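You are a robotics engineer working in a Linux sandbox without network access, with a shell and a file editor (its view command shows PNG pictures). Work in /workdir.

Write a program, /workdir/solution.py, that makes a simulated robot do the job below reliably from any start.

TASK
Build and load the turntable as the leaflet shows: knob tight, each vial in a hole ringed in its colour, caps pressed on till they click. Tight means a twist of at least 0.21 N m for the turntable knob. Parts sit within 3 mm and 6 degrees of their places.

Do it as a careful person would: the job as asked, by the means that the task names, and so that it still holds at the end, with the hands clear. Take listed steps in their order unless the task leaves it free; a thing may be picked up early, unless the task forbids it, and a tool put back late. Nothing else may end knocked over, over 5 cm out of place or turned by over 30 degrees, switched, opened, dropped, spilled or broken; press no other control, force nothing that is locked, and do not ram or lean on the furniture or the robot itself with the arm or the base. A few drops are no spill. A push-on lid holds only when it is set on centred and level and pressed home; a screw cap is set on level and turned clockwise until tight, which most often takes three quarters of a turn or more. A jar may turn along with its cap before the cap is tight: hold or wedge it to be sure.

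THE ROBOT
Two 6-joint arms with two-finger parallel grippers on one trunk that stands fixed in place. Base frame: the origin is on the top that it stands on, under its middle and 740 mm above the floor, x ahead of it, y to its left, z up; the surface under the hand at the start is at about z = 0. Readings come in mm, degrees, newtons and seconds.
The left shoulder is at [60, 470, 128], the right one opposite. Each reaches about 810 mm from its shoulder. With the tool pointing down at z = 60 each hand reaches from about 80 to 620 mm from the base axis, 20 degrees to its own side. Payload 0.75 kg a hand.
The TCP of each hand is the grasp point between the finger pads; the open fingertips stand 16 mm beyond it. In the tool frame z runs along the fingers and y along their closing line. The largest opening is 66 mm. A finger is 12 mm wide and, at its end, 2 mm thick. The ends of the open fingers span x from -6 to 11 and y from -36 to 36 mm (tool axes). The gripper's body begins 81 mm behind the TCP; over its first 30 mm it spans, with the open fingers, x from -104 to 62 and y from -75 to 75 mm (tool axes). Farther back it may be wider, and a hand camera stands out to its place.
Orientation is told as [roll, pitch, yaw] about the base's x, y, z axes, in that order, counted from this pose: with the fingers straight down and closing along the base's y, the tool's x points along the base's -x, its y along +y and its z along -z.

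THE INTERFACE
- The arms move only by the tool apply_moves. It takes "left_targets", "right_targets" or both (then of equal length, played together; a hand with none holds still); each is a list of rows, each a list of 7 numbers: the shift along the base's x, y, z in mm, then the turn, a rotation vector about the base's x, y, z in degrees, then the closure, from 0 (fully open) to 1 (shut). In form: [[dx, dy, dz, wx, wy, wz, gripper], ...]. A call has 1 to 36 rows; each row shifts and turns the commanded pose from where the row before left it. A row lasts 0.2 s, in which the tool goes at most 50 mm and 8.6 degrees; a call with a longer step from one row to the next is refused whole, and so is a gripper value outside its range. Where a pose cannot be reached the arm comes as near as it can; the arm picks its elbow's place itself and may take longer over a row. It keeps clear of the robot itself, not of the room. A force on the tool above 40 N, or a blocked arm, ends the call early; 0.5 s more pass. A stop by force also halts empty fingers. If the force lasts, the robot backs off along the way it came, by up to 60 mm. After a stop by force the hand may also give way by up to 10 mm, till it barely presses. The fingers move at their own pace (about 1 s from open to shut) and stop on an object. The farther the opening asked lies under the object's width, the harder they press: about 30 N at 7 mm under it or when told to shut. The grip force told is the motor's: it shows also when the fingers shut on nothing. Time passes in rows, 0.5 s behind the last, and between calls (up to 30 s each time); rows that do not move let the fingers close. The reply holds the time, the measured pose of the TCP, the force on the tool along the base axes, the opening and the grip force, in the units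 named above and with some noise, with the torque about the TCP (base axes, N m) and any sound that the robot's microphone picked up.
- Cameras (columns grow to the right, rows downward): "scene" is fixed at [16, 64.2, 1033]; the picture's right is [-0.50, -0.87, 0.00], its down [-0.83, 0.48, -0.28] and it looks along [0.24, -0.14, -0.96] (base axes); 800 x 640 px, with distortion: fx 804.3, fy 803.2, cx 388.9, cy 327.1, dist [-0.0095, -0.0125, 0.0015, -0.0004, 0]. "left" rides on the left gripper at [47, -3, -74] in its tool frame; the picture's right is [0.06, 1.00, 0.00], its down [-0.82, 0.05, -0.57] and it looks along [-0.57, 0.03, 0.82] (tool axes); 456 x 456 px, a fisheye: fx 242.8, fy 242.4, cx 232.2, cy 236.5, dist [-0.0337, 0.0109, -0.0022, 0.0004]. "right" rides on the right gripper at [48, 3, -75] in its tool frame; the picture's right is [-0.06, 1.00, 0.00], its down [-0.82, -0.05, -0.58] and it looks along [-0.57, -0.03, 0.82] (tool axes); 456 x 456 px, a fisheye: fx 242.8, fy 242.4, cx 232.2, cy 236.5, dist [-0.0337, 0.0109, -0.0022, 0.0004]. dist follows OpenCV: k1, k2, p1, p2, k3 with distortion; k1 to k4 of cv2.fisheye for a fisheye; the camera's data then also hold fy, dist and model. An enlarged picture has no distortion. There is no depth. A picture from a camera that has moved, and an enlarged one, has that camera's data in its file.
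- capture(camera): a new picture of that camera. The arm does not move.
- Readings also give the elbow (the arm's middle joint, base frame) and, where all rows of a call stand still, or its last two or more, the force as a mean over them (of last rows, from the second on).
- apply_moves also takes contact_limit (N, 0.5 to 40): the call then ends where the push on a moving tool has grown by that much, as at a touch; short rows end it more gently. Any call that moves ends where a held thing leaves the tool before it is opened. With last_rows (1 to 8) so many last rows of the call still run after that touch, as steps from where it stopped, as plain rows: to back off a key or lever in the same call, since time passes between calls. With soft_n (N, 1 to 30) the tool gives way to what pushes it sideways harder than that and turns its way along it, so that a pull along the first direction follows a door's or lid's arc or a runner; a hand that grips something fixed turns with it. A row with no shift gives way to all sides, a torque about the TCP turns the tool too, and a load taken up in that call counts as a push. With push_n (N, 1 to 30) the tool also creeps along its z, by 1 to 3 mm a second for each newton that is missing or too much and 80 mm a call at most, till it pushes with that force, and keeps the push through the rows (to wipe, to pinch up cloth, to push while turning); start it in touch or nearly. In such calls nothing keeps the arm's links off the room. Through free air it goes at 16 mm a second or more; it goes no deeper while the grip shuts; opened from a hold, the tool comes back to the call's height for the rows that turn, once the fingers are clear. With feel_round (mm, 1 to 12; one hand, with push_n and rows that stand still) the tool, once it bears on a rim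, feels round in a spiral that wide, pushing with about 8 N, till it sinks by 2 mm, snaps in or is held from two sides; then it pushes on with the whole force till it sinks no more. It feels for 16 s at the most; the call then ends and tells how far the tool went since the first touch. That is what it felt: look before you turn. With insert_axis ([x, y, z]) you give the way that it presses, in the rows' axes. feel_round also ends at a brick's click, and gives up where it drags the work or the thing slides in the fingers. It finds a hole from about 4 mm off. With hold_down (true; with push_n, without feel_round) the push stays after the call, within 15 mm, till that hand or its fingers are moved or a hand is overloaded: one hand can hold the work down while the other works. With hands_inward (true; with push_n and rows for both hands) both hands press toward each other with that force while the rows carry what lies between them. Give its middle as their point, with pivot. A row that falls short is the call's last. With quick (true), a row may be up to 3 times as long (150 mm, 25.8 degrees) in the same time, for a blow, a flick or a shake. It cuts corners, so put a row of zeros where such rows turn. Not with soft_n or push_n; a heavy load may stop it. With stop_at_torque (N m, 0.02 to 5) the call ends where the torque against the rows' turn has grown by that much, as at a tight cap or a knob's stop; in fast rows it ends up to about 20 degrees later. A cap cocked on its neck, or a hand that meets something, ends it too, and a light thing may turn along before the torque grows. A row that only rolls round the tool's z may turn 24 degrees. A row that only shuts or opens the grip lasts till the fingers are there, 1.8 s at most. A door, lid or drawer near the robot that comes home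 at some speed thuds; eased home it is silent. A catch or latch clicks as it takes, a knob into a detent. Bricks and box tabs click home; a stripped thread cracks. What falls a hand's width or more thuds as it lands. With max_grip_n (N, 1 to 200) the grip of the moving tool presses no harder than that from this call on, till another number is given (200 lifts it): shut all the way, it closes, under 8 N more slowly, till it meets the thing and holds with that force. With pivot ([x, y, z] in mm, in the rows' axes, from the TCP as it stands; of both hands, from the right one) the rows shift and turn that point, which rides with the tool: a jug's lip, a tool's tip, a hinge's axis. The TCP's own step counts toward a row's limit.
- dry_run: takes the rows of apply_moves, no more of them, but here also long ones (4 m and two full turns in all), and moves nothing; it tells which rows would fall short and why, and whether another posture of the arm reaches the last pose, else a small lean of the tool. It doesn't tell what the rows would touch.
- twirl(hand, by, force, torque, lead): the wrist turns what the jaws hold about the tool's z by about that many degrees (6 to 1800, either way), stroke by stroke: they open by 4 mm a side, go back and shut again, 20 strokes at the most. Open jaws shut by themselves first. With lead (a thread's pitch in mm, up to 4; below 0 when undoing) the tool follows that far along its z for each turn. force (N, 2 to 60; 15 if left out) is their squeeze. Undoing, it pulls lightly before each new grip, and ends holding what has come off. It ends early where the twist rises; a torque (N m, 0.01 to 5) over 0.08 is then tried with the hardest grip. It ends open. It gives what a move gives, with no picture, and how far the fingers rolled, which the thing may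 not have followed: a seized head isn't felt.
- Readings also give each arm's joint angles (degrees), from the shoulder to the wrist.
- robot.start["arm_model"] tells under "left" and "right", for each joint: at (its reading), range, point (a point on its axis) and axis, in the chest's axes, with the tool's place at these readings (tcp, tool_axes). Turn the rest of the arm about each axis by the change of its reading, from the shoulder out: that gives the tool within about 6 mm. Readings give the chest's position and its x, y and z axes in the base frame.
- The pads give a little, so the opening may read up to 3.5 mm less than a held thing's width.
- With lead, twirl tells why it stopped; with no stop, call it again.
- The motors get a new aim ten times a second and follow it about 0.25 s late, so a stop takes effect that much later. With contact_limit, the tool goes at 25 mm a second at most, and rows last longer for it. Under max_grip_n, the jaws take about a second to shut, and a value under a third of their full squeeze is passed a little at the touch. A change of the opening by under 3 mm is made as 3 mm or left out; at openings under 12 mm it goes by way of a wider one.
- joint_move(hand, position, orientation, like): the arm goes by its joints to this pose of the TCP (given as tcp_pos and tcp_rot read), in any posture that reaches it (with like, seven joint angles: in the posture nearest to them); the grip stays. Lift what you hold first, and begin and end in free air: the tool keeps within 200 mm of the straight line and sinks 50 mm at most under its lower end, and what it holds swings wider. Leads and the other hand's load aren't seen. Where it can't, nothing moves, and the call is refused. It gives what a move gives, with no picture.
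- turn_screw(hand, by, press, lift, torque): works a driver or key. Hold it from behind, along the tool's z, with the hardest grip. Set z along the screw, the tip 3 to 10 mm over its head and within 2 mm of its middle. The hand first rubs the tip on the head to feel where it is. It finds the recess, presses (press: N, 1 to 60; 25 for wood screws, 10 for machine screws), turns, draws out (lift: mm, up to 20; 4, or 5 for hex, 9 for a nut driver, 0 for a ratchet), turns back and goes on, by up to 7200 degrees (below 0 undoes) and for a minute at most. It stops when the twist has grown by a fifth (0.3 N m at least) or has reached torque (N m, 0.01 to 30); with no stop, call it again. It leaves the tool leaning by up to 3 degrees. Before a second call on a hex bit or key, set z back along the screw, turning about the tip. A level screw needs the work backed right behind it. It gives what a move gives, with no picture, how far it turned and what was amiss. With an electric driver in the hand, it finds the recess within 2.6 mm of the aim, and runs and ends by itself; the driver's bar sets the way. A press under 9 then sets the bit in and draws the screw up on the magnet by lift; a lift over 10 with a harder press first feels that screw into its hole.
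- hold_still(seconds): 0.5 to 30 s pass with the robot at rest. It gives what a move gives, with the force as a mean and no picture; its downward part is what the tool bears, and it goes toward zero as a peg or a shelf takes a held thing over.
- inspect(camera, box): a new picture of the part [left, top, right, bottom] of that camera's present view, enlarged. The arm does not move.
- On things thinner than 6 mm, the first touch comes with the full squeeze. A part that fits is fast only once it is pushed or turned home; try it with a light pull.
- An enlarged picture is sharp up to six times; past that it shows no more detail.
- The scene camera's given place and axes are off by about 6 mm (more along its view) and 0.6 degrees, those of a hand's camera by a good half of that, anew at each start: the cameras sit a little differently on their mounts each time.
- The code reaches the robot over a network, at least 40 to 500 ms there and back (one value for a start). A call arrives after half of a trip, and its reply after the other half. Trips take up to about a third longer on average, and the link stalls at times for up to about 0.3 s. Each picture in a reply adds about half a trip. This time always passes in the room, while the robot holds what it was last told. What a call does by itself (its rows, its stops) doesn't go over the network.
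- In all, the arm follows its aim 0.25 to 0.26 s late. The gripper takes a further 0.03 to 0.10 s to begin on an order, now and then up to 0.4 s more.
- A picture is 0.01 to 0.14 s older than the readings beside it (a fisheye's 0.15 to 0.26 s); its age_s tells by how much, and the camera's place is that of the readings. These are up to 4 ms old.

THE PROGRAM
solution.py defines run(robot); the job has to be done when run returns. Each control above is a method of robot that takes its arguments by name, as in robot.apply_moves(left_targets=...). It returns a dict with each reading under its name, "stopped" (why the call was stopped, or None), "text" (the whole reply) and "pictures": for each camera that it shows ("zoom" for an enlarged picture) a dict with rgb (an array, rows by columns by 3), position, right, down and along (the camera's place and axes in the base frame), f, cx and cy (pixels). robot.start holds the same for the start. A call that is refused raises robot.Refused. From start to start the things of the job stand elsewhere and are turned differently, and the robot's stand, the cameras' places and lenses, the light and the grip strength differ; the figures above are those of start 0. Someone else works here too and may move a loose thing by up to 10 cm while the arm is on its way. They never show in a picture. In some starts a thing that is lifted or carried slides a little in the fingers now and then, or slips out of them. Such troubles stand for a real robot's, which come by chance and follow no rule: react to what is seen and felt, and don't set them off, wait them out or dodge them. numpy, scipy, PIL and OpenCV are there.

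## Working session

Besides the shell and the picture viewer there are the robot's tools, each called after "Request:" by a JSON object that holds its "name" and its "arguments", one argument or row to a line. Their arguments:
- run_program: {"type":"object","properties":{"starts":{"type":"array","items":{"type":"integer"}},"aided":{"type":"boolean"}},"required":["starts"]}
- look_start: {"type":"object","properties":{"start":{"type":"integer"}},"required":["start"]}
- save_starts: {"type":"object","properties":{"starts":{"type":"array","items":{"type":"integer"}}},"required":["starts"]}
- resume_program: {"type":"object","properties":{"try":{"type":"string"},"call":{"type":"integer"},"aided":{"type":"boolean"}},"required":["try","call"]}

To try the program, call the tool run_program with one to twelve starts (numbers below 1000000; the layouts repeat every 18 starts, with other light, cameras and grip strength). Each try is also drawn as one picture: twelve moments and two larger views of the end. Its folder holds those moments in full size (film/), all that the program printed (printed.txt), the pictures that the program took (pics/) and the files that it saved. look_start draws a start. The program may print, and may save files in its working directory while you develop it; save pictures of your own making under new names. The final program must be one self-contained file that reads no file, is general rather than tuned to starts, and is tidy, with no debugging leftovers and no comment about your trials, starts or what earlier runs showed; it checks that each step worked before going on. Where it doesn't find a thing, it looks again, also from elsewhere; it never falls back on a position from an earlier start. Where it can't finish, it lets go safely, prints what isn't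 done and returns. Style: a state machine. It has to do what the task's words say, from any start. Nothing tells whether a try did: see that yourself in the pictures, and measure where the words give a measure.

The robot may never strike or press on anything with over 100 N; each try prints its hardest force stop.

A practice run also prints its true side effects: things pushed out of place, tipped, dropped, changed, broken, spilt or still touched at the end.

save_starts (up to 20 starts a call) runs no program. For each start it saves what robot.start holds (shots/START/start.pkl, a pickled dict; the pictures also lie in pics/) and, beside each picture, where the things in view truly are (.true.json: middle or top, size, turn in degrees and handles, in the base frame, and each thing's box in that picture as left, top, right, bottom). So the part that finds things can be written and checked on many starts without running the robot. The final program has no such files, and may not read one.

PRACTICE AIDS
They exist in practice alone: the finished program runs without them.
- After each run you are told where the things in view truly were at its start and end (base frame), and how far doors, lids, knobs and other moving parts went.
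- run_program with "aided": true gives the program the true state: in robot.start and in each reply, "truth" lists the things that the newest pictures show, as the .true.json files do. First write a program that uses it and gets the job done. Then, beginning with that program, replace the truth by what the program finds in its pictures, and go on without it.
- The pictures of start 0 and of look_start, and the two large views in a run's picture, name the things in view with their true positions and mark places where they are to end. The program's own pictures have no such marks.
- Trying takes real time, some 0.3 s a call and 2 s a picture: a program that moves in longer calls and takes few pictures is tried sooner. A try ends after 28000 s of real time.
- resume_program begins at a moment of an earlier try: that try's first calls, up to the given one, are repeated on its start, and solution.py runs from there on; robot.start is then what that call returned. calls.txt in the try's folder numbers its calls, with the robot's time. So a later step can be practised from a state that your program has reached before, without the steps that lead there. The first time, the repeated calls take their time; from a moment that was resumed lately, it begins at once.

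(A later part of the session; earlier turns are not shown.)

```bash
cd /workdir; cat src/i_job.py
```

```text
# ---------------------------------------------------------------- the job, state by state

# Views that calibrate an arm: the hand's roll and lean in degrees, and its distance from the disc.
CALIBRATION_VIEWS = ((0, 0, 150), (70, 0, 130), (-70, 15, 130), (20, -19, 140), (-20, 27, 130),
                     (110, 10, 170), (-40, 0, 170), (40, 27, 170))
# Sweeps over the table for a part that is missing: the hand's roll in degrees, and its distance.
SEARCHES = ((60, 150), (-70, 150), (140, 130))
# The pushes on a cap, in newtons, round by round.
PUSHES = ((17, 22), (18, 24), (22, 30))
ASKEW = 2.2                             # a cap this far off its hole sits on a vial that leans by some 5 degrees
DROPS_IN = 9.0                          # a spacer or a vial this near its seat goes the rest of the way by itself
MOST_STEPS = 500
STROKE = 138 * DEG                      # the wrist turns the knob from minus this angle to plus
TIGHT = .26                             # N m as read: the 0.21 asked for, and the wrist's own friction
MARGIN = .06                            # so much more twist is tried for, with up to four grips
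HOLD_DOWN = (7, 7, 14)                  # N, grip by grip; a harder push holds the turntable, but lets the pads slip


class Job(Hands):
    """The state machine.  Each state does one step, checks it, and returns the next state.

    find_discs -> calibrate -> survey -> choose
    choose -> fetch -> place -> choose                                  a spacer, the plate, a vial
                       place -> turn_knob <-> check_knob -> fill        the knob
                       place -> check_cap <-> press_cap, then fill      a cap
    choose -> straighten -> choose                                      a vial leans in its hole
    choose -> draw_near -> choose                                       the turntable is too far off for the knob
    choose -> search -> choose                                          a part is missing
    choose -> (relay ->) salvage -> put_aside -> choose                 a part has fallen, or is hard to get at
    choose -> resume -> check_seat, check_knob or check_cap             a part is in its place, but not fast
    choose -> review -> finish                                          nothing is left to do
    A Trouble in any state leads to recover, and from there to choose or finish.
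    """

    def __init__(self, robot):
        super().__init__(robot)
        self.slot = self.part = self.plan = self.spot = self.pose = None
        self.searches = self.troubles = self.rounds = self.reviews = 0
        self.twists = []

    def find_discs(self):
        """Find the base, the leaflet and the plate roughly: in the scene picture, or else with a hand's camera."""
        world, view = self.world, self.scene()
        self.spot_discs(view, [300, 50], 300, 1)
        self.scout('base')
        if world.base is None:
            return self.finish
        world.leaflet = search_leaflet(view, world.base.p)
        if world.leaflet is None:
            view = self.look_at(self.nearest(world.base.p), world.base.p, 240)
            world.leaflet = (view and search_leaflet(view, world.base.p)) or Pose(world.base.p + [DISC_R + 30, 0, 0])
        self.scout('plate')
        return self.calibrate if world.colours else self.finish

    def calibrate(self):
        """View a disc from several sides with each hand, to learn where the fingers and cameras truly are."""
        world, calibration, rough = self.world, self.calibration, self.world.base.p
        for arm in self.arms[::-1]:
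            near, far = sorted(('base', 'plate'), key=lambda name: norm(self.disc(name).p - arm.chain.shoulder))
            for view in CALIBRATION_VIEWS:
                if calibration.count(arm) < 5:
                    self.sight(arm, near, *view)
            if near == 'plate':
                self.sight(arm, far, 0, 27, 130)
        world.base = calibration.discs.get('base', world.base)
        if norm(world.base.p - rough) < 30:
            world.leaflet = world.leaflet.shifted(world.base.p - rough)
        plate, = world.of_kind('plate')
        plate.pose = calibration.discs.get('plate', plate.pose)
        dbg('cal', [(calibration.count(a), np.degrees(a.offsets)) for a in self.arms])
        return self.survey

    def survey(self):
        """Map the leaflet, the rack and all loose parts."""
        self.sight_leaflet()
        self.sweep(TABLE)
        self.world.lay_out()
        dbg('found', {k: len(self.world.of_kind(k)) for k in NEEDED})
        return self.choose

    def choose(self):
        """Pick the next place to fill, a part for it, and the way to take that."""
        world = self.world
        self.slot = slot = world.next_slot()
        if slot is None:
            return self.review
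        if slot.doubtful:
            return self.straighten
        if slot.kind == 'knob' and all(shortfall(world, arm, 5).any() for arm in self.arms):
            return self.draw_near
        if slot.begun:
            return self.resume
        if world.lacking() and self.searches <= len(SEARCHES):
            return self.search
        self.searches *= bool(world.lacking())
        seat, self.spot = world.seat(slot), None
        for part in world.parts:
            ways = part.posture != UPRIGHT and salvage_plans(world, self.arms, part)
            if ways and (part.kind == slot.kind or part.failures < 3 and ways[0].cost < BRUSH + 10):
                self.part, self.plan = part, ways[part.failures // 2 * 3 % len(ways)]
                dbg('== salvage', self.part.kind, self.part.posture, '->', self.plan.posture, self.plan.arm.side, self.plan.width, np.arccos(-self.plan.hand.R[2, 2]) / DEG, self.plan.cost, self.part.pose.p)
                return self.salvage
        ready = [part for part in world.of_kind(slot.kind) if part.posture == UPRIGHT and not part.propped]
        for part in sorted(ready, key=lambda part: norm(part.pose.p - seat.p) + 500 * (part.failures - part.likeness)):
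            ways = plans(world, self.arms, part, seat, slot)
            if ways:
                self.part, self.plan = part, ways[part.failures % len(ways)]
                dbg('==', slot.name, self.plan.arm.side, np.arccos(-self.plan.hand.R[2, 2]) / DEG, self.plan.cost, self.part.pose.p)
                return self.fetch
        return self.relay

    def search(self):
        """Look for missing parts: first round where one was last seen, then all over the table."""
        world = self.world
        dbg('search', self.searches, world.lacking(), world.last_seen)
        if 'plate' in world.lacking():
            self.scout('plate')
        if self.searches:
            roll, distance = SEARCHES[self.searches - 1]
            self.sweep(TABLE, roll * DEG, distance, lambda: not world.lacking())
        elif world.last_seen is not None:
            self.sweep(TABLE[norm(TABLE - world.last_seen) < 150], enough=lambda: not world.lacking())
        self.searches += 1
        return self.choose

    def relay(self):
        """No one grasp brings a part to its place: move it to where a second one does, or move what is in its way."""
        world, slot = self.world, self.slot
        slot.failures += 1
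        seat, wanted = world.seat(slot), world.of_kind(slot.kind)
        neighbours = [part for part in world.parts if part.kind != 'plate' and part not in wanted
                      and any(norm(part.pose.p - other.pose.p) < 45 for other in wanted)]
        for part in (part for part in wanted + neighbours if part.posture == UPRIGHT):
            only_clearing = part.kind != slot.kind or part.propped
            for spot in world.free_spots(part.kind, (part.pose.p + 2 * seat.p) / 3, part)[:60:3]:
                spot = spot @ Pose(R=rot_z(part.pose.yaw))
                ways = plans(world, self.arms, part, spot)
                if ways and (only_clearing or plans(world, self.arms, Part(part.kind, spot), seat, slot)):
                    self.part, self.plan, self.spot = part, ways[0], spot
                    dbg('== relay', slot.name, part.kind, self.plan.arm.side, self.plan.cost, part.pose.p, spot.p)
                    return self.salvage
        for part in wanted + neighbours if slot.kind != 'plate' else ():
            ways = salvage_plans(world, self.arms, part)
            if ways:
                self.part, self.plan = part, ways[part.failures % len(ways)]
                return self.salvage
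        slot.failures += PATIENCE // 2
        raise Trouble(f'no part for the {slot.name} is to be had')

    def salvage(self):
        """Take a part that is to be put down elsewhere on the table."""
        self.part.failures += 1
        self.take(self.plan, self.part)
        return self.put_aside

    def fetch(self):
        """Take the part for the next place."""
        slot, arm = self.slot, self.plan.arm
        if slot.kind == 'plate' or self.watcher is None or slot.kind == 'spacer' and self.watcher is not arm:
            self.overview(arm, self.world.base.R @ self.plan.hand.R if slot.kind == 'plate' else arm.tool.R)
        self.part.failures += 1
        for hand in self.arms:
            hand.clicked = False
        self.take(self.plan, self.part)
        return self.place

    def place(self):
        """Put the held part in its place; a cap only loosely, the knob only onto the end of the spindle."""
        slot, self.rounds, self.twists = self.slot, 0, []
        slot.clicked = False
        self.bring(slot)
        for _ in range(4):
            self.offer(slot)
            foot = self.set_down(slot, 4 if slot.kind in ('knob', 'cap') else 7)
            if slot.kind == 'knob':
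                if norm(foot[:2]) < (1.6 if foot[2] < 9.3 else 1.0):
                    self.held, slot.begun = None, True
                    return self.turn_knob
                continue
            deep_enough = 5.0 if slot.kind == 'cap' else 3.5
            if foot[2] > deep_enough:
                foot = self.bear(slot, 8, .8, feel_round=3)
            if foot[2] < deep_enough:
                slot.begun, slot.filled = slot.kind == 'cap', slot.kind != 'cap'
                self.let_go(22 if slot.begun else HOVER)
                return self.check_cap if slot.begun else self.choose
            if foot[2] < DROPS_IN and slot.kind not in ('plate', 'cap'):
                slot.begun = True
                self.let_go()
                return self.choose
        slot.doubtful = slot.kind == 'cap'
        raise Trouble(f'the {slot.name} does not go in')

    def straighten(self):
        """Stand the vial under a cap's place upright, with two pinches crosswise to each other."""
        vial, plan = self.world.vial_at(self.slot), None
        self.slot.doubtful = False
        for _ in range(2):
            ways = stances(self.world, self.arms, vial, 26, unlike=plan)
            if not ways:
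                raise Trouble(f'no hand gets at the {vial.name}')
            plan = ways[0]
            dbg('== straighten', plan.arm.side, plan.cost, plan.hand.R[:, 1], np.arccos(-plan.hand.R[2, 2]) / DEG)
            self.pinch(plan, vial)
        return self.choose

    def draw_near(self):
        """Slide the turntable nearer by the plate's hub, since only an upright hand turns the knob."""
        world, slot = self.world, self.slot
        hub = next(other for other in world.slots if other.kind == 'plate')
        ways = dragging_plans(world, self.arms, hub)
        if not ways:
            raise Trouble('no hand gets at the turntable')
        plan = ways[slot.failures // 2 % len(ways)]
        slot.failures += 1
        dbg('== draw near', shortfall(world, plan.arm, SPARE), plan.arm.side, plan.cost, np.arccos(-plan.hand.R[2, 2]) / DEG)
        self.drag(plan, hub, shortfall(world, plan.arm, SPARE))
        self.overview(plan.arm, plan.arm.tool.R)
        return self.choose

    def resume(self):
        """Go back to a part that is in its place but not yet fast, or that may have dropped into it."""
        slot, clicked = self.slot, any(arm.clicked for arm in self.arms)
        ways = stances(self.world, self.arms, slot)
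        if not ways:
            raise Trouble(f'no hand gets at the {slot.name}')
        plan = ways[slot.failures % min(len(ways), 3)]
        plan.arm.closure, plan.arm.clicked, self.rounds, self.twists = 1 - 44 / FULL_GAP, clicked, 0, []
        self.overview(plan.arm, self.world.base.R @ plan.hand.R)
        self.travel(plan.arm, (self.world.seat(slot) @ plan.hand).raised(22))
        return dict(cap=self.check_cap, knob=self.check_knob).get(slot.kind, self.check_seat)

    def check_seat(self):
        """A spacer or a vial that left the fingers over its place may have dropped right into it."""
        self.slot.begun = False
        pose = self.seen_in_place(self.active, self.slot)
        return self.fill if pose and self.world.seat(self.slot).inv(pose.p)[2] < DROPS_IN else self.choose

    def inspect(self):
        """Look at the cap or the knob that is being made fast; it must still be there."""
        self.pose = self.seen_in_place(self.active, self.slot)
        if self.pose is None:
            self.slot.begun = self.slot.failures % 3 < 2
            raise Trouble(f'the {self.slot.name} is not in its place')
        return self.world.seat(self.slot).inv(self.pose.p)[2]

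    def fill(self):
        self.slot.begun, self.slot.filled = False, True
        return self.choose

    def check_cap(self):
        """A cap is on once it has been pressed and heard to take, and its vial stands upright."""
        slot = self.slot
        slot.clicked |= self.rounds > 0 and self.active.clicked
        self.inspect()
        if self.leaning(slot, self.pose) > ASKEW + 2 * (not slot.clicked) + .15 * slot.failures:
            slot.doubtful = True
            raise Trouble(f'the {self.world.vial_at(slot).name} leans')
        if slot.clicked:
            return self.fill
        if self.rounds == len(PUSHES):
            slot.failures += PATIENCE // 2
            raise Trouble('the cap does not click')
        return self.press_cap

    def press_cap(self):
        """Press the middle of the cap with the shut fingertips."""
        arm, top = self.active, self.pose.levelled(CAP_SEAT + HEIGHT['cap'])
        axes = arm.tool.R
        lowest = [2.75 - 5 * np.clip(axes[2, 0] / .15, -1, 1), 0, TIP]
        arm.grip(0)
        self.land(arm, Pose(lowest), Pose(top.raised(2).p, axes), 1.0)
        dbg('press', 4, arm.tool(lowest) - top.p, arm.force, arm.heard, arm.stopped)
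        for push in PUSHES[self.rounds]:
            arm.press(push, arm.rest(10), touching=True)
            dbg('press', push, arm.tool(lowest) - top.p, arm.force, arm.heard, arm.stopped)
            if arm.clicked or norm((arm.tool(lowest) - top.p)[:2]) > 5:
                break
        self.rounds += 1
        arm.relax()
        self.rise(arm, 25)
        arm.grip(44)
        return self.check_cap

    def turn_knob(self):
        """One stroke of the wrist; where that runs into resistance low on the spindle, tighten."""
        arm = self.active
        seated = self.rounds and self.world.seat(self.slot).inv(self.pose.p)[2] < 3.5
        arm.relax(.6 * DEG)
        runs_free = arm.roll(STROKE, stop_at_torque=.15)
        dbg('stroke', arm.torque[2], arm.gap, self.world.seat(self.slot).inv(arm.tool.p), arm.stopped)
        self.twists = self.twists + [self.twist(arm)] if seated and not runs_free else []
        arm.relax()
        arm.grip(44)
        if arm.q[5] * arm.chain.clockwise > STROKE / 2:
            arm.roll(-STROKE)
        return self.check_knob

    def check_knob(self):
        """The knob is done when it is seated and tight; else take a new grip on it."""
        arm, height = self.active, self.inspect()
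        if height < 2 and max(self.twists, default=0) > TIGHT + MARGIN * (len(self.twists) < 4):
            self.rise(arm)
            return self.fill
        self.rounds += 1
        if self.rounds > 18:
            self.slot.failures += PATIENCE // 2
            raise Trouble('the knob does not get tight')
        yaw = np.arctan2(-arm.tool.R[0, 1], arm.tool.R[1, 1])
        tool = Pose(self.world.seat(self.slot)([0, 0, max(height, 0) + 22]), tool_axes(yaw, 0))
        if norm((arm.tool.p - tool.p) * [1, 1, .4]) > 1.3:
            self.settle(arm, tool, 1.2)
        arm.grip(0)
        return self.turn_knob

    def twist(self, arm):
        """Turn the knob on slowly, pressing the turntable onto the table so that it stays: the highest twist."""
        highest, level = 0, arm.tool.p[2]
        for _ in range(10):
            rows = arm.rest(2) + [[0.0, 0.0, 0.0, *map(float, arm.reading.R[:, 2] * .6), arm.closure]] * 5 + arm.rest(2)
            arm.press(HOLD_DOWN[len(self.twists) % len(HOLD_DOWN)], rows, touching=True)
            dbg('twist %.2f' % arm.torque[2], arm.stopped, arm.heard, self.world.seat(self.slot).inv(arm.tool.p), arm.gap)
            if arm.tool.p[2] < level - 3:       # the pads slide down toward the hub, which would feel tight
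                break
            highest = max(highest, arm.torque[2])
            if highest > TIGHT + MARGIN + .02 or highest > max(.15, arm.torque[2] + .06):
                break
        return highest

    def put_aside(self):
        """Put the held part down on a free spot of the table."""
        held = self.held
        spots = [self.spot] if self.spot else self.world.free_spots(held.kind, held.place.p)[:90:3]
        self.spot = None
        costs = np.array([self.spin_costs(spot) + index / 10 for index, spot in enumerate(spots)])
        if np.isinf(costs.min(initial=np.inf)):
            raise Trouble(f'there is no room to put the {held.kind} down')
        index, spin = np.unravel_index(costs.argmin(), costs.shape)
        self.stand(spots[index] @ spun(spin))
        return self.choose

    def recover(self):
        """After a trouble: get the hand clear, put down what it holds, and choose anew."""
        world, slot, arm, held = self.world, self.slot, self.active, self.held
        self.troubles, self.watcher = self.troubles + 1, None
        if slot:
            slot.failures += 1
        if held and not self.holds(arm, held.width):
            slot.begun = held.kind == slot.kind != 'plate' and norm(self.foot(slot)[:2]) < 10
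            world.last_seen, world.phantoms, self.held, self.searches = flat(held.place.p), [], None, 0
        if not self.held:
            arm.grip(min(FULL_GAP, arm.gap + 12))
        self.rise(arm)
        if self.troubles > 4 * PATIENCE:
            return self.finish
        if self.held:
            return self.put_aside
        return self.choose if world.slots else self.find_discs

    def review(self):
        """Look the finished work over; go back to the knob or a cap that is not right in its place."""
        arm, self.reviews = self.active, self.reviews + 1
        slots = [slot for slot in self.world.slots if slot.filled and slot.kind in ('knob', 'cap')]
        if not slots or self.reviews > 2:
            return self.finish
        arm.closure = 0.0
        self.overview(arm, tool_axes(arm.heading(self.world.base.p), 0))
        for slot in slots:
            pose = self.seen_in_place(arm, slot)
            if pose is None or self.leaning(slot, pose) > ASKEW + .5:
                slot.begun, slot.filled = True, False
        return self.finish if all(slot.filled for slot in slots) else self.choose

    def finish(self):
        """Set down whatever is still held, and take both hands away."""
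        if self.held:
            self.active.press(3, self.active.rest(30))
            self.let_go()
        for arm in self.arms:
            self.park(arm)

    def work(self, state):
        for steps_left in range(MOST_STEPS, 0, -1):
            state = state if steps_left > 2 else self.finish
            dbg('state', state.__name__, self)
            try:
                state = state()
            except (Trouble, self.robot.Refused, ArithmeticError, LookupError, ValueError, cv2.error) as trouble:
                print(f'{state.__name__}: {trouble}')
                dbg('TROUBLE', trouble, self.active.stopped, self.active.heard, '' if isinstance(trouble, Trouble) else _tb.format_exc())
                state = self.recover
            if state is None:
                break
        undone = [slot.name for slot in self.world.slots if not slot.filled] if self.world.slots else ['everything']
        print('Not done: ' + ', '.join(undone) if undone else 'The turntable is built and loaded.')


def run(robot):
    job = Job(robot)
    job.work(job.find_discs)
```

```bash
cd /workdir; cat src/h_skills.py
```

```text
# ---------------------------------------------------------------- taking and putting

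# Height above the table at which the foot of a part first meets what guides it.
ENTRY = dict(spacer=PIN_TOP, plate=SPINDLE_TOP, knob=SPINDLE_TOP, cap=BASE_TOP + 45,
             **dict.fromkeys(VIALS, PLATE_SEAT + PLATE_THICK))
ABOVE_ALL = 90.0                        # a part carried this high passes over the loaded turntable
TOUCH = 11.0                            # N; a push that has grown by this much is a contact


@dataclass
class Held:
    arm: Arm
    kind: str
    pose: Pose          # of the spot that is to be under the part, in the tool frame
    width: float        # between the fingers
    posture: int        # in which it is to be put down
    spin: int = 0       # how it is to stand turned in its place
    refusals: int = 0   # spots on the table where it could not be stood

    @property
    def place(self):
        return self.arm.tool @ self.pose


class Hands(Cell):
    """What the hands do with the parts."""

    def __init__(self, robot):
        super().__init__(robot)
        self.watcher = None     # the arm that last had a view of the whole turntable, if nothing went wrong since

    def shape(self, kind):
        return plate_shape(self.world.colours) if kind == 'plate' else SHAPES[kind]

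    def locate(self, arm, part):
        """The exact pose of a loose part near where it was last seen, or None."""
        view = arm.look()
        self.note(view)
        if part.kind == 'plate':
            spread = [9, 9, 9, 5, 5, 3] if part.propped else [9, 9, 1.5, .5, .5, 3]
            fit = fit_shape(view, self.shape('plate'), part.pose, spread, 5)
            dbg('locate plate', fit.pose.p - part.pose.p, fit.share, fit.count)
            return fit.pose if fit.share > .7 else None
        poses = [pose for pose, _ in search_parts(view, part.kind) if norm(pose.p - part.pose.p) < 16]
        if poses and part.posture == UPRIGHT and part.kind != 'knob':       # a knob looks much the same upside down
            close = arm.zoom(view, poses[0]([0, 0, HEIGHT[part.kind] / 2]), 70)
            fit = fit_shape(close, SHAPES[part.kind], poses[0], [3, 3, .8, .3, .3, .01], 1.5)
            dbg('locate', part.kind, fit.pose.p - poses[0].p, fit.share, fit.count)
            if fit.share > .68:
                return Pose(fit.pose.p)
        seen = self.examine(arm, view, part.kind, part.middle)
        if seen is None:
            return None
        if part.kind == 'spacer' and seen.pose.R[:, 0] @ part.pose.R[:, 0] < 0:
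            seen.pose = seen.pose @ spun(12)
        if seen.posture != part.posture or abs(wrap(seen.pose.yaw - part.pose.yaw)) > 20 * DEG:
            part.pose, part.likeness, part.posture = seen.pose, seen.likeness, seen.posture
            raise Trouble(f'the {part.kind} lies otherwise than it seemed to')
        return seen.pose

    def approach(self, arm, tool):
        """Move gently along a line.  A stop may come from the joints' friction; only one that repeats is a touch."""
        for _ in range(4):
            before = arm.tool.p
            if arm.follow(arm.line(tool), stride=6, rest=5, contact_limit=TOUCH):
                return True
            dbg('touch', arm.tool.p - tool.p, arm.force)
            if norm(arm.tool.p - before) < 1 and norm(arm.tool.p - tool.p) > 3:
                break
        return norm(arm.tool.p - tool.p) < 3

    def settle(self, arm, tool, tolerance):
        """Bring the finger pads to a tool pose; False if something is in the way."""
        for attempt in range(6):
            if not self.approach(arm, tool):
                return False
            error = arm.tool([0, 0, 10]) - tool([0, 0, 10])
            dbg('settle', error)
            if norm(error * [1, 1, .6]) < tolerance + .15 * attempt:
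                break
        return True

    def holds(self, arm, width):
        return -5 < arm.gap - width < 2.5

    def take(self, plan, part):
        world, arm, kind = self.world, plan.arm, part.kind
        arm.closure = 0.0
        self.travel(arm, (part.pose @ plan.hand).raised(HOVER))
        pose = self.locate(arm, part)
        if pose is None:
            world.lose(part)
            raise Trouble(f'the {kind} is not where it was')
        part.pose = pose if part.propped else pose.levelled(part.pose.p[2])
        tool = pose @ plan.hand
        if np.isinf(plan.rate(world, pose, world.posts_round(part), HOVER - 15)):
            raise Trouble(f'no room for the hand at the {kind}')
        arm.closure = 1 - (plan.width + plan.play) / FULL_GAP
        arm.follow([arm.joints(tool.raised(HOVER - 12))])
        if not (self.approach(arm, tool.raised(5)) and self.settle(arm, tool, 1.1)):
            raise Trouble(f'the hand did not get down to the {kind}')
        arm.grip(0)
        dbg('gripped', arm.gap, arm.squeeze)
        if not self.holds(arm, plan.width):
            if arm.gap < 5:
                world.lose(part)
                world.phantoms.append(part)
            raise Trouble(f'the fingers missed the {kind}')
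        hold = plan.hand.inv @ plan.after
        if part.posture == UPRIGHT:
            hold = arm.tool.inv @ pose
            hold = Pose(hold.p, swing(hold.R[:, 2], hold.R[:, 2] * [1, 0, 1] / norm(hold.R[::2, 2])) @ hold.R)
            hold.p[1] -= hold([0, 0, GRIP_HEIGHT[kind]])[1]
        self.held = Held(arm, kind, hold, plan.width, plan.posture)
        world.parts.remove(part)
        arm.follow(arm.line(arm.tool.raised(HOVER)), stride=20, rest=4)
        self.check_hold()

    def check_hold(self):
        if not self.holds(self.held.arm, self.held.width):
            raise Trouble(f'the {self.held.kind} slipped out of the fingers')

    def measure_hold(self, wide):
        """Bring the held part's pose in the hand up to date, as it may have slid."""
        held, arm = self.held, self.held.arm
        guess = held.place
        view = wide if held.kind == 'plate' else arm.zoom(wide, guess([0, 0, HEIGHT[held.kind] / 2]), 60)
        across = arm.tool.R[:, 1]
        axes = np.c_[np.cross(across, guess.R[:, 2]), across, guess.R[:, 2]]
        spread = [2, .7, 2, 1, 5, 2 if held.kind == 'plate' else .01]
        fit = fit_shape(view, self.shape(held.kind), guess, spread, 2.5, axes)
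        dbg('hold', (fit.pose.p - guess.p) @ axes, rot_vector(fit.pose.R @ guess.R.T) @ axes / DEG, fit.share, fit.count)
        if fit.share > .5:
            held.pose = arm.tool.inv @ fit.pose

    def track(self, view, reach):
        """Bring the turntable's pose up to date, from the base's rim or the mounted plate; False if it is not there."""
        world, view = self.world, self.mask(view)
        lift = Pose(UP * PLATE_SEAT * world.has('plate'))
        shape = plate_shape(world.colours, mounted=True) if world.has('plate') else base_shape
        guess = world.base if reach < 3 else world.base.levelled(0)
        fit = fit_shape(view, shape, guess @ lift, [6, 6, 1.2, .35, .35, 3], reach)
        dbg('turntable', (fit.pose @ lift.inv).p - world.base.p, rot_vector(fit.pose.R @ world.base.R.T) / DEG, fit.share, fit.count)
        if fit.share < (.6 if fit.count > 50 else .75) or fit.count < 30:
            return False
        world.base = fit.pose @ lift.inv
        return True

    def overview(self, arm, axes):
        """Look at the whole turntable, the hand turned about as it will be for the work; find it anew if need be."""
        world = self.world
        lean = np.arcsin(axes[:, 2] @ np.cross(axes[:, 1], UP))
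        roll = wrap(np.arctan2(-axes[0, 1], axes[1, 1]) - arm.heading(world.base.p))
        top = PLATE_SEAT if world.has('plate') else BASE_TOP
        for distance, turn in ((125, 0), (125, 0), (220, 0), (125, 1), (260, -1), (125, -1)):
            view = self.look_at(arm, flat(world.base.p, top), distance, roll=roll + turn, lean=lean)
            if view is None:
                continue
            if distance < 200 and self.track(view, 5):
                self.watcher = arm
                return
            if world.has('plate'):
                fit, _ = search_plate(view, world.base.p, 160, 1, PLATE_SEAT, world.colours) or (None, None)
            else:
                fit = search_base(view, world.base.p, 160, 1)
            dbg('search turntable', fit and fit.pose.p)
            if fit:
                world.base = fit.pose.levelled(0)
        raise Trouble('the turntable is not to be seen')

    def base_is_under(self, view):
        """Whether the dark base shows through the holes of the held plate where it should, and only there."""
        place = self.held.place
        points = place(np.vstack([hole_place(index) + polar(r, around(12)) for index in range(8) for r in (3, 7)]))
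        pixels = view.pixel(points[view.shows(points)])
        radius = norm((view.ground(pixels, BASE_TOP) - self.world.base.p)[:, :2])
        dark = view.sample(pixels).max(1) < .55 * view.level
        inside, outside = dark[(radius > 45) & (radius < 76)], dark[radius > 95]
        dbg('under', inside.sum(), len(inside), outside.sum(), len(outside))
        return (~inside).sum() <= .3 * len(inside) and outside.sum() <= .3 * len(outside)

    def land(self, arm, hold, goal, tolerance):
        """Bring a pose in the tool frame down through a goal.  The shoulder alone does that, as joints stick."""
        ideal = arm.joints(goal @ hold.inv)
        sink = np.eye(6)[1] / -arm.chain.jacobian(ideal, goal.p)[2, 1]
        for attempt in range(10):
            q, height = arm.q, arm.tool(hold.p)[2] - goal.p[2]
            for _ in range(2):
                q = q + sink * ((arm.pose(q) @ hold).p[2] - goal.p[2])
            landing = arm.pose(q) @ hold
            miss, turn = (goal.p - landing.p)[:2], norm(rot_vector(goal.R @ landing.R.T))
            dbg('align', miss, turn / DEG, height)
            if norm(miss) < tolerance + .06 * attempt and turn < 1.3 * DEG and height < 7:
                break
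            if turn > 1.3 * DEG or norm(miss) > 3 or height < 1:
                target = ideal - 8 * sink
            else:
                target = arm.q + sink * (height - 4.5) * (height >= 7)
                wrist = arm.chain.jacobian(q, landing.p)[:2, 3:5]
                step = np.linalg.solve(wrist, miss)
                target[3:5] += np.where(norm(wrist.T) * np.abs(step) > .22, step, 0)
            arm.follow([target], rest=5)
        arm.follow([q + 3 * sink], stride=3, contact_limit=TOUCH + 3)

    def spin_costs(self, goal, slot=None):
        """The cost of putting the held part down, for each turn of the goal; for a fallen one, with the next grasp."""
        world, held, posts = self.world, self.held, self.world.posts(slot)
        costs = spins(world, held.arm, goal, held.pose.inv, held.width + LOOSE, posts, LEAVE)
        if slot and slot.kind == 'plate':
            costs[1:] = np.inf
        if held.posture != UPRIGHT and np.isfinite(costs.min()):
            costs += np.min([spins(world, held.arm, goal, hand, 2 * RADIUS[held.kind] + OPEN, posts, HOVER)
                             for hand in turning_grasps(held.kind, held.posture)], axis=0)
        return costs

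    def entry(self, slot):
        """The pose in which the held part begins to be guided into its place."""
        return (self.world.seat(slot) @ spun(self.held.spin)).raised(ENTRY[slot.kind] - slot.place[2])

    def carry(self, pose):
        """Carry the held part to a pose: the view from there."""
        arm = self.held.arm
        self.travel(arm, within_reach(arm, pose @ self.held.pose.inv))
        self.check_hold()
        return arm.look()

    def bring(self, slot):
        """Carry the held part to above all that stands on the turntable, and see that this is still there."""
        held = self.held
        for overviews in range(3):
            costs = self.spin_costs(self.world.seat(slot), slot)
            if np.isinf(costs.min()):
                raise Trouble(f'the hand cannot bring the {slot.name} to its place')
            held.spin = costs.argmin()
            view = self.carry(self.entry(slot).raised(ABOVE_ALL - ENTRY[slot.kind]))
            if self.base_is_under(view) if slot.kind == 'plate' else self.track(view, 5) or overviews == 2:
                return
            if slot.kind == 'plate':
                raise Trouble('the base is not under the plate')
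            self.overview(held.arm, held.arm.tool.R)

    def offer(self, slot):
        """Hold the part just over its place, and measure both."""
        view = self.carry(self.entry(slot).raised(15))
        self.measure_hold(view)
        if slot.kind != 'plate' and not any(self.track(view, reach) for reach in (2, 6)):
            self.bring(slot)
            self.carry(self.entry(slot).raised(15))

    def foot(self, slot):
        """Where the held part stands, counted from its place."""
        return self.world.seat(slot).inv(self.held.place.p)

    def set_down(self, slot, push):
        """Lower the held part into its place until it bears on something: where its foot is then."""
        arm = self.held.arm
        self.land(arm, self.held.pose, self.entry(slot), .4)
        dbg('entry', self.foot(slot), arm.stopped, arm.force)
        self.check_hold()
        return self.bear(slot, push, 1.6 + (ENTRY[slot.kind] - slot.place[2]) / 15)

    def bear(self, slot, push, seconds, **options):
        arm = self.held.arm
        arm.press(push, arm.rest(round(5 * seconds)), **options)
        dbg('bear', push, self.foot(slot), arm.stopped, arm.force, arm.heard)
        self.check_hold()
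        return self.foot(slot)

    def stand(self, spot):
        """Put the held part down on the table."""
        held, arm = self.held, self.held.arm
        view = self.carry(spot.raised(30))
        if held.posture == UPRIGHT:
            self.measure_hold(view)
        self.approach(arm, spot.raised(4) @ held.pose.inv)
        arm.press(4, arm.rest(8))
        self.check_hold()
        place = held.place
        dbg('stood', place.p - spot.p, place.tilt / DEG)
        if place.p[2] > 5 and held.refusals < 2:
            held.refusals += 1
            self.world.fixed.append([*spot.p[:2], 15, place.p[2]])
            raise Trouble(f'something is in the way of the {held.kind}')
        self.let_go()
        self.world.parts.append(Part(held.kind, place.levelled(0), CERTAIN, held.posture))

    def rise(self, arm, height=HOVER):
        arm.follow(arm.line(within_reach(arm, arm.tool.raised(height))), stride=15, rest=4)

    def let_go(self, height=HOVER):
        held, self.held = self.held, None
        held.arm.grip(held.width + LOOSE)
        self.rise(held.arm, height)

    def close_in(self, plan, slot):
        """Get the open fingers round a part that stands in its place."""
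        arm = plan.arm
        arm.closure = 1 - (plan.width + plan.play) / FULL_GAP
        self.overview(arm, self.world.base.R @ plan.hand.R)
        tool = self.world.seat(slot) @ plan.hand
        self.travel(arm, tool.raised(LEAVE))
        if not (self.approach(arm, tool.raised(7)) and self.settle(arm, tool.raised(2), .8)):
            raise Trouble(f'the hand did not get down to the {slot.name}')

    def pinch(self, plan, slot):
        """Shut the fingers lightly on a part in its place and open them again, which rights it in that direction."""
        self.close_in(plan, slot)
        plan.arm.grip(plan.width - 4)
        dbg('pinched', plan.arm.gap, plan.arm.squeeze, plan.arm.force, plan.arm.heard)
        plan.arm.grip(plan.width + plan.play)
        self.rise(plan.arm, LEAVE)

    def drag(self, plan, slot, shift):
        """Slide the turntable over the table by a part on it.  The soft arm has to be aimed beyond the goal."""
        arm = plan.arm
        self.close_in(plan, slot)
        arm.grip(0)
        start, way, aimed = arm.tool.p, shift / norm(shift), 0.0
        for _ in range(12):
            missing = way @ (start + shift - arm.tool.p)
            if missing < 3 or arm.stopped or norm(arm.force) > 30 or not self.holds(arm, plan.width):
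                break
            arm.nudge(way * min(missing, 12))
            aimed += min(missing, 12)
            dbg('dragged', arm.tool.p - start, aimed, rot_vector(arm.tool.R @ (self.world.base.R @ plan.hand.R).T) / DEG, arm.force, arm.gap, arm.heard)
        moved = flat(arm.tool.p - start)
        if not arm.stopped:
            arm.nudge(moved - way * aimed)
        dbg('dragged', arm.tool.p - start, arm.force, arm.heard)
        self.world.base = self.world.base.shifted(moved)
        arm.grip(plan.width + plan.play)
        self.rise(arm, LEAVE)

    def seen_in_place(self, arm, slot):
        """The pose of a part at its place, too high or on a leaning vial though it may be; None if it is not there."""
        wide = arm.look()
        self.track(wide, 2.9)
        above, spread = (4, [.3, .3, 5]) if slot.kind == 'knob' else (1, [1.5, 1.5, 1.5])
        guess = self.world.seat(slot).raised(above)
        close = arm.zoom(wide, guess([0, 0, 10]), 60)
        fit = fit_shape(close, SHAPES[slot.kind], guess, spread + [.3, .3, .01], 3.5)
        if slot.kind == 'cap' and fit.share < .8:
            pivot = self.world.base @ Pose(flat(slot.place, PLATE_SEAT))
            guesses = [pivot @ Pose(R=rot(lean)) @ pivot.inv @ guess for lean in polar(10 * DEG, around(8))]
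            fits = [fit_shape(close, cap_shape, leaning, spread + [2, 2, .01], 3.5) for leaning in guesses]
            fit = max([fit] + [other for other in fits if other.share > .7], key=lambda other: other.share)
        if slot.clicked:        # the cap's height is known, which tells its place more sharply
            top = fit.pose(UP * HEIGHT['cap'])
            fit.pose = fit.pose.shifted(close.ground(close.pixel(top), guess.p[2] - above + HEIGHT['cap']) - top)
        dbg('in place', self.world.seat(slot).inv(fit.pose.p), fit.share, fit.count, self.leaning(slot, fit.pose))
        return fit.pose if fit.share > .5 else None

    def leaning(self, slot, pose):
        """How far the top of a part is off to the side of its place."""
        return norm(self.world.seat(slot).inv(pose([0, 0, HEIGHT[slot.kind]]))[:2])
```

```bash
cd /workdir; cat src/g_survey.py; cat src/e_world.py
```

```text
# ---------------------------------------------------------------- the robot in its room

class Trouble(Exception):
    """A step did not work out."""


class Cell:
    """The two arms and what they know of the table: moving about, and looking for things."""

    def __init__(self, robot):
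        self.robot = robot
        self.arms = [Arm(robot, 'left'), Arm(robot, 'right')]
        self.world = World([arm.chain.shoulder for arm in self.arms])
        self.calibration = Calibration(self.arms)
        self.parked, self.examined = set(), []
        self.held, self.active = None, self.arms[0]

    def balls(self, arm):
        balls = hand_balls(max(arm.gap, FULL_GAP * (1 - arm.closure)))
        if self.held and self.held.arm is arm:
            load = part_balls(self.held.kind, self.held.posture)
            balls = np.vstack([balls, np.c_[self.held.pose(load[:, :3]), load[:, 3]]])
        return balls

    def park(self, arm):
        if arm not in self.parked:
            heading = -np.sign(arm.chain.shoulder[1]) * 5 * DEG
            spot = Pose(flat(arm.chain.shoulder, 250) + polar(190, heading), tool_axes(heading, 0))
            arm.follow(route(self.world, arm, spot, self.balls(arm)), rest=0)
            self.parked.add(arm)

    def travel(self, arm, tool):
        for other in self.arms:
            if other is not arm:
                self.park(other)
        self.parked.discard(arm)
        self.active = arm
        arrived = arm.follow(route(self.world, arm, tool, self.balls(arm)), rest=5)
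        if not (arrived or arm.stopped == OUT_OF_REACH and norm(arm.tool.p - tool.p) < 25):
            raise Trouble(f'the {arm.side} arm did not arrive ({arm.stopped})')

    def nearest(self, point):
        return min(self.arms, key=lambda arm: norm((point - arm.chain.shoulder)[:2]))

    def look_at(self, arm, point, distance, **wishes):
        """A view of a point, or None where the arm cannot get one."""
        tool = viewpoint(self.world, arm, point, distance, self.balls(arm), **wishes)
        if tool is None:
            return None
        self.travel(arm, tool)
        return arm.look()

    def scene(self):
        for arm in self.arms:
            self.park(arm)
        return View(self.robot.capture(camera='scene')['pictures']['scene'])

    def spot_discs(self, view, middle, half, slack):
        """Look for the base and the loose plate in a view: the fits, by name."""
        world, fits = self.world, {}
        base = search_base(view, middle, half, slack)
        if base and abs(base.pose.p[2]) < 40:
            fits['base'], world.base = base, base.pose.levelled(0)
        plate = search_plate(view, middle, half, slack, colours=world.colours)
        if plate and abs(plate[0].pose.p[2]) < 40:
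            fits['plate'], world.colours = plate
            world.parts = [p for p in world.parts if p.kind != 'plate'] + [Part('plate', plate[0].pose.levelled(0))]
        return fits

    def disc(self, name):
        """The pose of the base or of the loose plate, or None."""
        return self.world.base if name == 'base' else next((p.pose for p in self.world.of_kind('plate')), None)

    def spot_lost_plate(self, view, middle):
        """Look for the plate with a calibrated camera; after a fall it may lean on something."""
        for z, slack in ((0, 5), (15, 12), (30, 12), (50, 12)):
            found = search_plate(view, middle, 260, slack, z, self.world.colours)
            dbg('lost plate', z, found and (found[0].pose.p, found[0].pose.tilt / DEG, found[0].share, found[0].count))
            if found:
                self.world.parts.append(Part('plate', found[0].pose))
                return

    def scout(self, name):
        """Look down on the table from high up, here and there, until a disc shows."""
        for x, roll in ((280, 0), (200, 50), (330, -50)):
            points = [np.array([x, y, 0.0]) for y in (220, -100, 60, 360, -300)]
            for point in [self.world.last_seen] * bool(self.world.slots) + points:
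                if self.disc(name) is not None:
                    return
                view = self.look_at(self.nearest(point), point, 240, roll=roll * DEG)
                if view is not None and self.world.slots:
                    self.spot_lost_plate(view, point)
                elif view is not None:
                    self.spot_discs(view, point, 260, 5)

    def sight(self, arm, name, roll, lean, distance):
        """Take one calibration view of a disc."""
        point = flat(self.disc(name).p, BASE_TOP if name == 'base' else PLATE_THICK)
        view = self.look_at(arm, point, distance, roll=roll * DEG, lean=lean * DEG)
        if view is None:
            return
        for disc, fit in self.spot_discs(view, point, 220, 5).items():
            if fit.count > (125 if disc == 'base' else 200):
                self.calibration.add(arm, view, disc, fit)
        if self.calibration.sightings:
            self.calibration.update()

    def sight_leaflet(self):
        """Measure the leaflet's lower corners, since parts may stand close to it."""
        world, middles = self.world, []
        for side in (-1, 1, -1):
            if len(middles) == 2:
                break
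            point = world.leaflet([20, side * (LEAFLET_HALF - 30), 35])
            view = self.look_at(self.nearest(point), point, 150)
            middle = view and (fit_corner(view, world.leaflet, side)
                               or fit_corner(view, search_leaflet(view, world.base.p), side))
            dbg('corner', middle and world.leaflet.inv(middle.p))
            if middle:
                middles = [other for other in middles if norm(other.p - middle.p) < 20] + [middle]
                world.leaflet = Pose(np.mean([m.p for m in middles], 0), rot_z(np.mean([m.yaw for m in middles])))
        world.leaflet_doubt = (15.0, 9.0, 5.0)[len(middles)]

    def note(self, view):
        """Enter all the loose things that a view shows."""
        view = self.mask(view)
        for kind in MARKS:
            for pose, likeness in search_parts(view, kind):
                if not (self.world.off_limits(pose.p, view.camera.p) or self.world.on_disc(pose.p)):
                    self.world.note(kind, pose, likeness)
        self.world.wood |= {(8 * round(x / 8), 8 * round(y / 8)) for x, y, _ in search_wood(view)}

    def mask(self, view):
        """A copy of a view without the parts that are on the turntable or in the hand."""
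        view = view.copy()
        for slot in self.world.slots:
            if slot.filled and slot.kind != 'plate' and not (slot.kind == 'spacer' and self.world.has('plate')):
                view.hide(body(slot.kind, self.world.seat(slot), low=20 if slot.kind in VIALS else 0), 3)
        if self.held and self.held.kind != 'plate':
            view.hide(body(self.held.kind, self.held.place), 4)
        return view

    def examine(self, arm, wide, kind, point):
        """Take a close look at a point: the part of this kind that is there, however it lies, or None."""
        level = self.world.level(point)
        fit, posture = recognise(arm.zoom(wide, point, 75), kind, point, level)
        dbg('examine', kind, point, posture, fit.share, fit.count, fit.pose.p, fit.pose.yaw / DEG)
        found = fit.share > (.72 if level else .5) and fit.count > 40
        return Part(kind, fit.pose.levelled(level), CERTAIN, posture) if found else None

    def probe(self, arm, wide):
        """Examine whatever in a view may be one of the missing parts."""
        world, view = self.world, self.mask(wide)
        for part in world.parts:
            view.hide(body(part.kind, part.pose @ resting(part.kind, part.posture)), 3)
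        for kind in MARKS:
            for pixel in search_hints(view, kind) if kind in world.lacking() else ():
                points = [view.ground(pixel, z + 9) for z in (PLATE_SEAT + PLATE_THICK, BASE_TOP, PLATE_THICK, 0)]
                point = next((p for p in points if abs(world.level(p) + 9 - p[2]) < 1), points[-1])
                if kind not in world.lacking() or world.off_limits(point, view.camera.p) or any(
                        norm((other.pose.p - point)[:2]) < 10 and other.kind == kind
                        for other in world.of_kind(kind) + world.phantoms + self.examined):
                    continue
                self.examined.append(Part(kind, Pose(point)))
                part = self.examine(arm, wide, kind, point)
                if part:
                    world.parts.append(part)

    def sweep(self, points, roll=0.0, distance=175.0, enough=lambda: False):
        """Look over the table, until each of the points has been in plain view or enough is found."""
        world, self.examined = self.world, []
        points = np.array([p for p in points if not world.off_limits(p) and not world.on_disc(p)
                           and all(norm(p[:2] - post[:2]) > post[2] for post in world.fixed)])
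        while len(points) and not enough():
            arm = min(self.arms, key=lambda a: (a in self.parked, a.side))
            mine = points[[self.nearest(p + [0, -60, 0]) is arm for p in points]]
            if not len(mine):
                arm, mine = self.nearest(points[0] + [0, -60, 0]), points
            first = mine[norm(mine - arm.tool.p).argmin()]
            middle = mine[norm(mine - first) < 130].mean(0)
            view = self.look_at(arm, middle, distance, roll=roll)
            done = norm(points - first) < 1
            if view is not None:
                self.note(view)
                self.probe(arm, view)
                margin = np.vstack([polar(22, around(6), 0), UP * 45])
                done |= [view.shows(p + margin).all() and norm(p - view.camera.p) < 340
                         and not world.off_limits(p, view.camera.p) for p in points]
            points = points[~done]


# ---------------------------------------------------------------- what is where

NEEDED = dict(spacer=3, plate=1, knob=1, cap=6, **dict.fromkeys(VIALS, 2))
CERTAIN = 2.0                           # the likeness of a part that was examined closely
PATIENCE = 9                            # troubles with one place, after which it is given up
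TABLE = np.array([[x, y, 0.0] for x in range(-30, 650, 50) for y in range(-560, 420, 50) if x < 480 or y < 250])
BORDER, CLUTTER_TOP = 385.0, 125.0      # so far left of the leaflet's middle, a neighbour's things begin
WALL = 210.0                            # and so far behind its lower edge, the wall
MAST_FOOT, MAST_AXIS, MAST_R = np.array([0, 0, 66.0]), np.array([-.317, 0, .948]), 33.0       # the robot's trunk

# Balls that cover the hand, in the tool frame: x, y, z, radius (a finger's y counts from its pad).
FINGER_BALLS = np.array([[-1, 1, 15, 1.2], [7, 1, 15, 1.2], [-3, 2, 7, 2], [8, 2, 7, 2], [-5, 3.5, -3, 3.5],
                         [9, 3.5, -3, 3.5], [-9, 6, -18, 6], [11, 6, -18, 6], [-13, 10, -38, 10],
                         [17, 10, -38, 10], [-15, 11, -58, 12], [18, 11, -58, 12]], float)
BODY_BALLS = np.array([[x, y, -95, 17] for x in (-16, 16) for y in (-62, -30, 0, 30, 62)]
                      + [[50, 0, -82, 16], [-55, 0, -122, 26], [-82, 0, -118, 30], [0, 0, -140, 42],
                         [0, 0, -200, 42]], float)


@dataclass(eq=False)
class Part:
    kind: str
    pose: Pose              # of the spot under its middle
    likeness: float = 1.0
    posture: int = UPRIGHT
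    failures: int = 0

    def __post_init__(self):
        if self.kind != 'plate' and self.posture != LYING:
            self.pose = Pose(self.pose.p)

    @property
    def middle(self):
        return self.pose(UP * middle_height(self.kind, self.posture))

    @property
    def propped(self):
        """Whether the part is the plate, and rests on something else than the table."""
        return self.kind == 'plate' and (self.pose.p[2] > 3 or self.pose.tilt > 2.5 * DEG)

    def posts(self):
        """Upright cylinders that cover the part: x, y, radius, top."""
        radius, height, (x, y, z) = RADIUS[self.kind], HEIGHT[self.kind], self.pose.p
        if self.posture == LYING:
            points = self.pose(np.linspace(-1, 1, 4)[:, None] * [max(0, height / 2 - .7 * radius), 0, 0])
            return [[x, y, 1.1 * radius, z + 2 * radius] for x, y, _ in points]
        rim = z + PLATE_THICK + DISC_R * np.sin(self.pose.tilt)
        return [[x, y, radius, z + height]] + [[x, y, DISC_R, rim]] * (self.kind == 'plate')


@dataclass(eq=False)
class Slot:
    """A place on the turntable: what belongs there, and where, in the turntable's frame."""
    kind: str
    place: np.ndarray
    name: str
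    begun: bool = False     # the part is there, but not yet fast
    filled: bool = False
    clicked: bool = False   # a cap that was pressed, and was heard to take
    doubtful: bool = False  # the vial under a cap may lean
    failures: int = 0

    @property
    def given_up(self):
        return self.failures >= PATIENCE


def part_balls(kind, posture):
    """Balls that cover a part, in the frame of the spot under it."""
    if kind == 'plate':
        return np.c_[np.vstack([polar(DISC_R - 4, around(24), 4), polar(45, around(12), 4)]), np.full(36, 4)]
    return np.c_[body(kind, resting(kind, posture), 4, HEIGHT[kind] - 4, RADIUS[kind] - 4)[::2], np.full(16, 4)]


def hand_balls(gap):
    fingers = [(FINGER_BALLS + [0, gap / 2, 0, 0]) * [1, side, 1, 1] for side in (-1, 1)]
    return np.vstack(fingers + [BODY_BALLS])


class World:
    """Where things were last seen, and how far a hand is from them."""

    def __init__(self, shoulders):
        self.base = self.leaflet = self.colours = self.last_seen = None
        self.leaflet_doubt = 15.0
        self.parts, self.slots, self.wood = [], [], set()
        self.phantoms = []      # parts that seemed to be there, but that the fingers did not find
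        self.fixed = [[0, 0, 44, 70]]
        for x, y, _ in shoulders:
            self.fixed += [[x, y, 105, 14], [x, y, 66, 160]]

    def of_kind(self, kind):
        return [part for part in self.parts if part.kind == kind]

    def seat(self, slot):
        return self.base @ Pose(slot.place)

    def lay_out(self):
        """List the turntable's places in the order of the leaflet."""
        holes = [(index + 1, colour, hole_place(index)) for index, colour in enumerate(self.colours) if colour]
        self.slots = [Slot('spacer', pin_place(index), f'spacer {index + 1}') for index in range(3)]
        self.slots += [Slot('plate', UP * PLATE_SEAT, 'hole plate'), Slot('knob', UP * (PLATE_SEAT + HUB_TOP), 'knob')]
        self.slots += [Slot(colour, flat(place, BASE_TOP), f'vial in hole {number}') for number, colour, place in holes]
        self.slots += [Slot('cap', flat(place, CAP_SEAT), f'cap in hole {number}') for number, _, place in holes]

    def has(self, kind):
        return any(slot.filled and slot.kind == kind for slot in self.slots)

    def vial_at(self, slot):
        """The place of the vial in the same hole as a place; None where that is not in a hole."""
        return next((s for s in self.slots if s.kind in VIALS and norm((s.place - slot.place)[:2]) < 1), None)

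    def next_slot(self):
        """The next place to fill.  Only a vial or a cap that was given up may be passed over."""
        for slot in self.slots:
            if slot.filled or (slot.kind == 'cap' and not self.vial_at(slot).filled):
                continue
            if not slot.given_up:
                return slot
            if not self.vial_at(slot):
                break
        return None

    def lacking(self):
        """The kinds of which fewer loose parts are known than are still needed."""
        return [kind for kind in NEEDED if len(self.of_kind(kind))
                < sum(slot.kind == kind and not (slot.begun or slot.filled or slot.given_up) for slot in self.slots)]

    def off_limits(self, point, eye=None):
        """Whether a point is the neighbour's, or lies under the leaflet, or behind it as seen from an eye."""
        if self.leaflet is None:
            return False
        line = self.leaflet.inv(np.linspace(point, point if eye is None else eye, 40))
        return line[0, 0] > WALL - 20 or line[0, 1] > BORDER - 15 or self.leaflet_gap(line).min() < 0

    def leaflet_gap(self, points):
        """How far points (in the leaflet's frame) are from the leaflet, or from the neighbour's."""
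        depth, across, z = np.moveaxis(points, -1, 0)
        beside = np.minimum(np.abs(across) - LEAFLET_HALF, BORDER - across)
        before = z * np.cos(LEAFLET_SLOPE + DEG) - depth * np.sin(LEAFLET_SLOPE + DEG)
        return np.max([beside, before, z - LEAFLET_TOP], axis=0) - self.leaflet_doubt

    def level(self, point, margin=0.0):
        """The height of the table or the disc that is under a point."""
        discs = [(self.base, PLATE_SEAT + PLATE_THICK if self.has('plate') else BASE_TOP)]
        discs += [(part.pose, PLATE_THICK) for part in self.of_kind('plate')]
        return max([top for disc, top in discs if disc and norm((point - disc.p)[:2]) < DISC_R + margin], default=0.0)

    def on_disc(self, point):
        return self.level(point, 5) > 0

    def note(self, kind, pose, likeness):
        """Enter a part that was seen, or bring its entry up to date."""
        for part in self.of_kind(kind):
            if norm(part.pose.p - pose.p) < 2 * RADIUS[kind] + 4:
                if likeness > part.likeness - .15:
                    part.pose, part.likeness = pose, max(likeness, part.likeness)
                return
        self.parts.append(Part(kind, pose, likeness))

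    def lose(self, part):
        self.parts = [other for other in self.parts if other is not part]
        self.last_seen = flat(part.pose.p)

    def room(self, points, without=None):
        """How far points of the table are from all that stands on it, leaving out a part or slot."""
        posts = self.posts(without)
        room = (norm(points[:, None, :2] - posts[:, :2]) - posts[:, 2]).min(1)
        if self.leaflet is None:
            return room
        local = self.leaflet.inv(points)
        return np.min([room, -local[:, 0], BORDER - 30 - local[:, 1]], axis=0)

    def free_spots(self, kind, near, without=None):
        """Places on the table with room for a part and the fingers, the nearest to a point first."""
        grid = np.array([[x, y, 0.0] for x in range(130, 460, 25) for y in range(-420, 330, 25)])
        grid = grid[self.room(grid, without) > (DISC_R + 12 if kind == 'plate' else RADIUS[kind] + 35)]
        return [Pose(point) for point in grid[norm(grid - flat(near)).argsort()]]

    def posts(self, without=None):
        """Everything but the leaflet as upright cylinders (x, y, radius, top), leaving out a part or slot."""
        posts = self.fixed + [[x, y, 8, RACK_TOP + 5] for x, y in self.wood]
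        posts += [post for part in self.parts if part is not without for post in part.posts()]
        if self.base is None:
            return np.array(posts, float)
        x, y, _ = self.base.p
        if not isinstance(without, Slot):
            posts.append([x, y, DISC_R, PLATE_SEAT + PLATE_THICK if self.has('plate') else BASE_TOP])
        elif without.kind in ('plate', 'knob'):
            return np.array(posts, float)
        posts += [[x, y, 8, 40], [x, y, 4, SPINDLE_TOP]]
        for slot in self.slots:
            x, y, z = self.seat(slot).p
            if isinstance(without, Slot) and norm((slot.place - without.place)[:2]) < 1:
                continue
            if slot.kind == 'spacer':
                posts.append([x, y, 3, PIN_TOP])
            if slot.filled or slot.begun:
                posts.append([x, y, RADIUS[slot.kind], z + HEIGHT[slot.kind]])
        return np.array(posts, float)

    def posts_round(self, part):
        """The posts that may be in the way of a hand that takes a part: not those that it rests on."""
        posts = self.posts(part)
        return posts[posts[:, 3] > part.pose.p[2]]

    def clearance(self, tools, balls, posts):
        """For each tool pose, the smallest gap between the balls and anything but the table."""
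        points = np.array([tool(balls[:, :3]) for tool in tools])
        middle = points.reshape(-1, 3).mean(0)
        posts = posts[norm(posts[:, :2] - middle[:2]) - posts[:, 2] < norm(points - middle).max() + 80]
        side = norm(points[..., None, :2] - posts[:, :2]) - posts[:, 2]
        above = points[..., None, 2] - posts[:, 3]
        gaps = np.where((side > 0) & (above > 0), np.hypot(side, above), np.maximum(side, above))
        gaps = np.minimum(gaps.min(2, initial=80), norm(np.cross(points - MAST_FOOT, MAST_AXIS)) - MAST_R)
        if self.leaflet is not None:
            local = self.leaflet.inv(points)
            clutter = np.maximum(BORDER - local[..., 1], local[..., 2] - CLUTTER_TOP)
            gaps = np.min([gaps, self.leaflet_gap(local), clutter, self.leaflet.p[0] + WALL - points[..., 0]], axis=0)
        return (gaps - balls[:, 3]).min(1)
```

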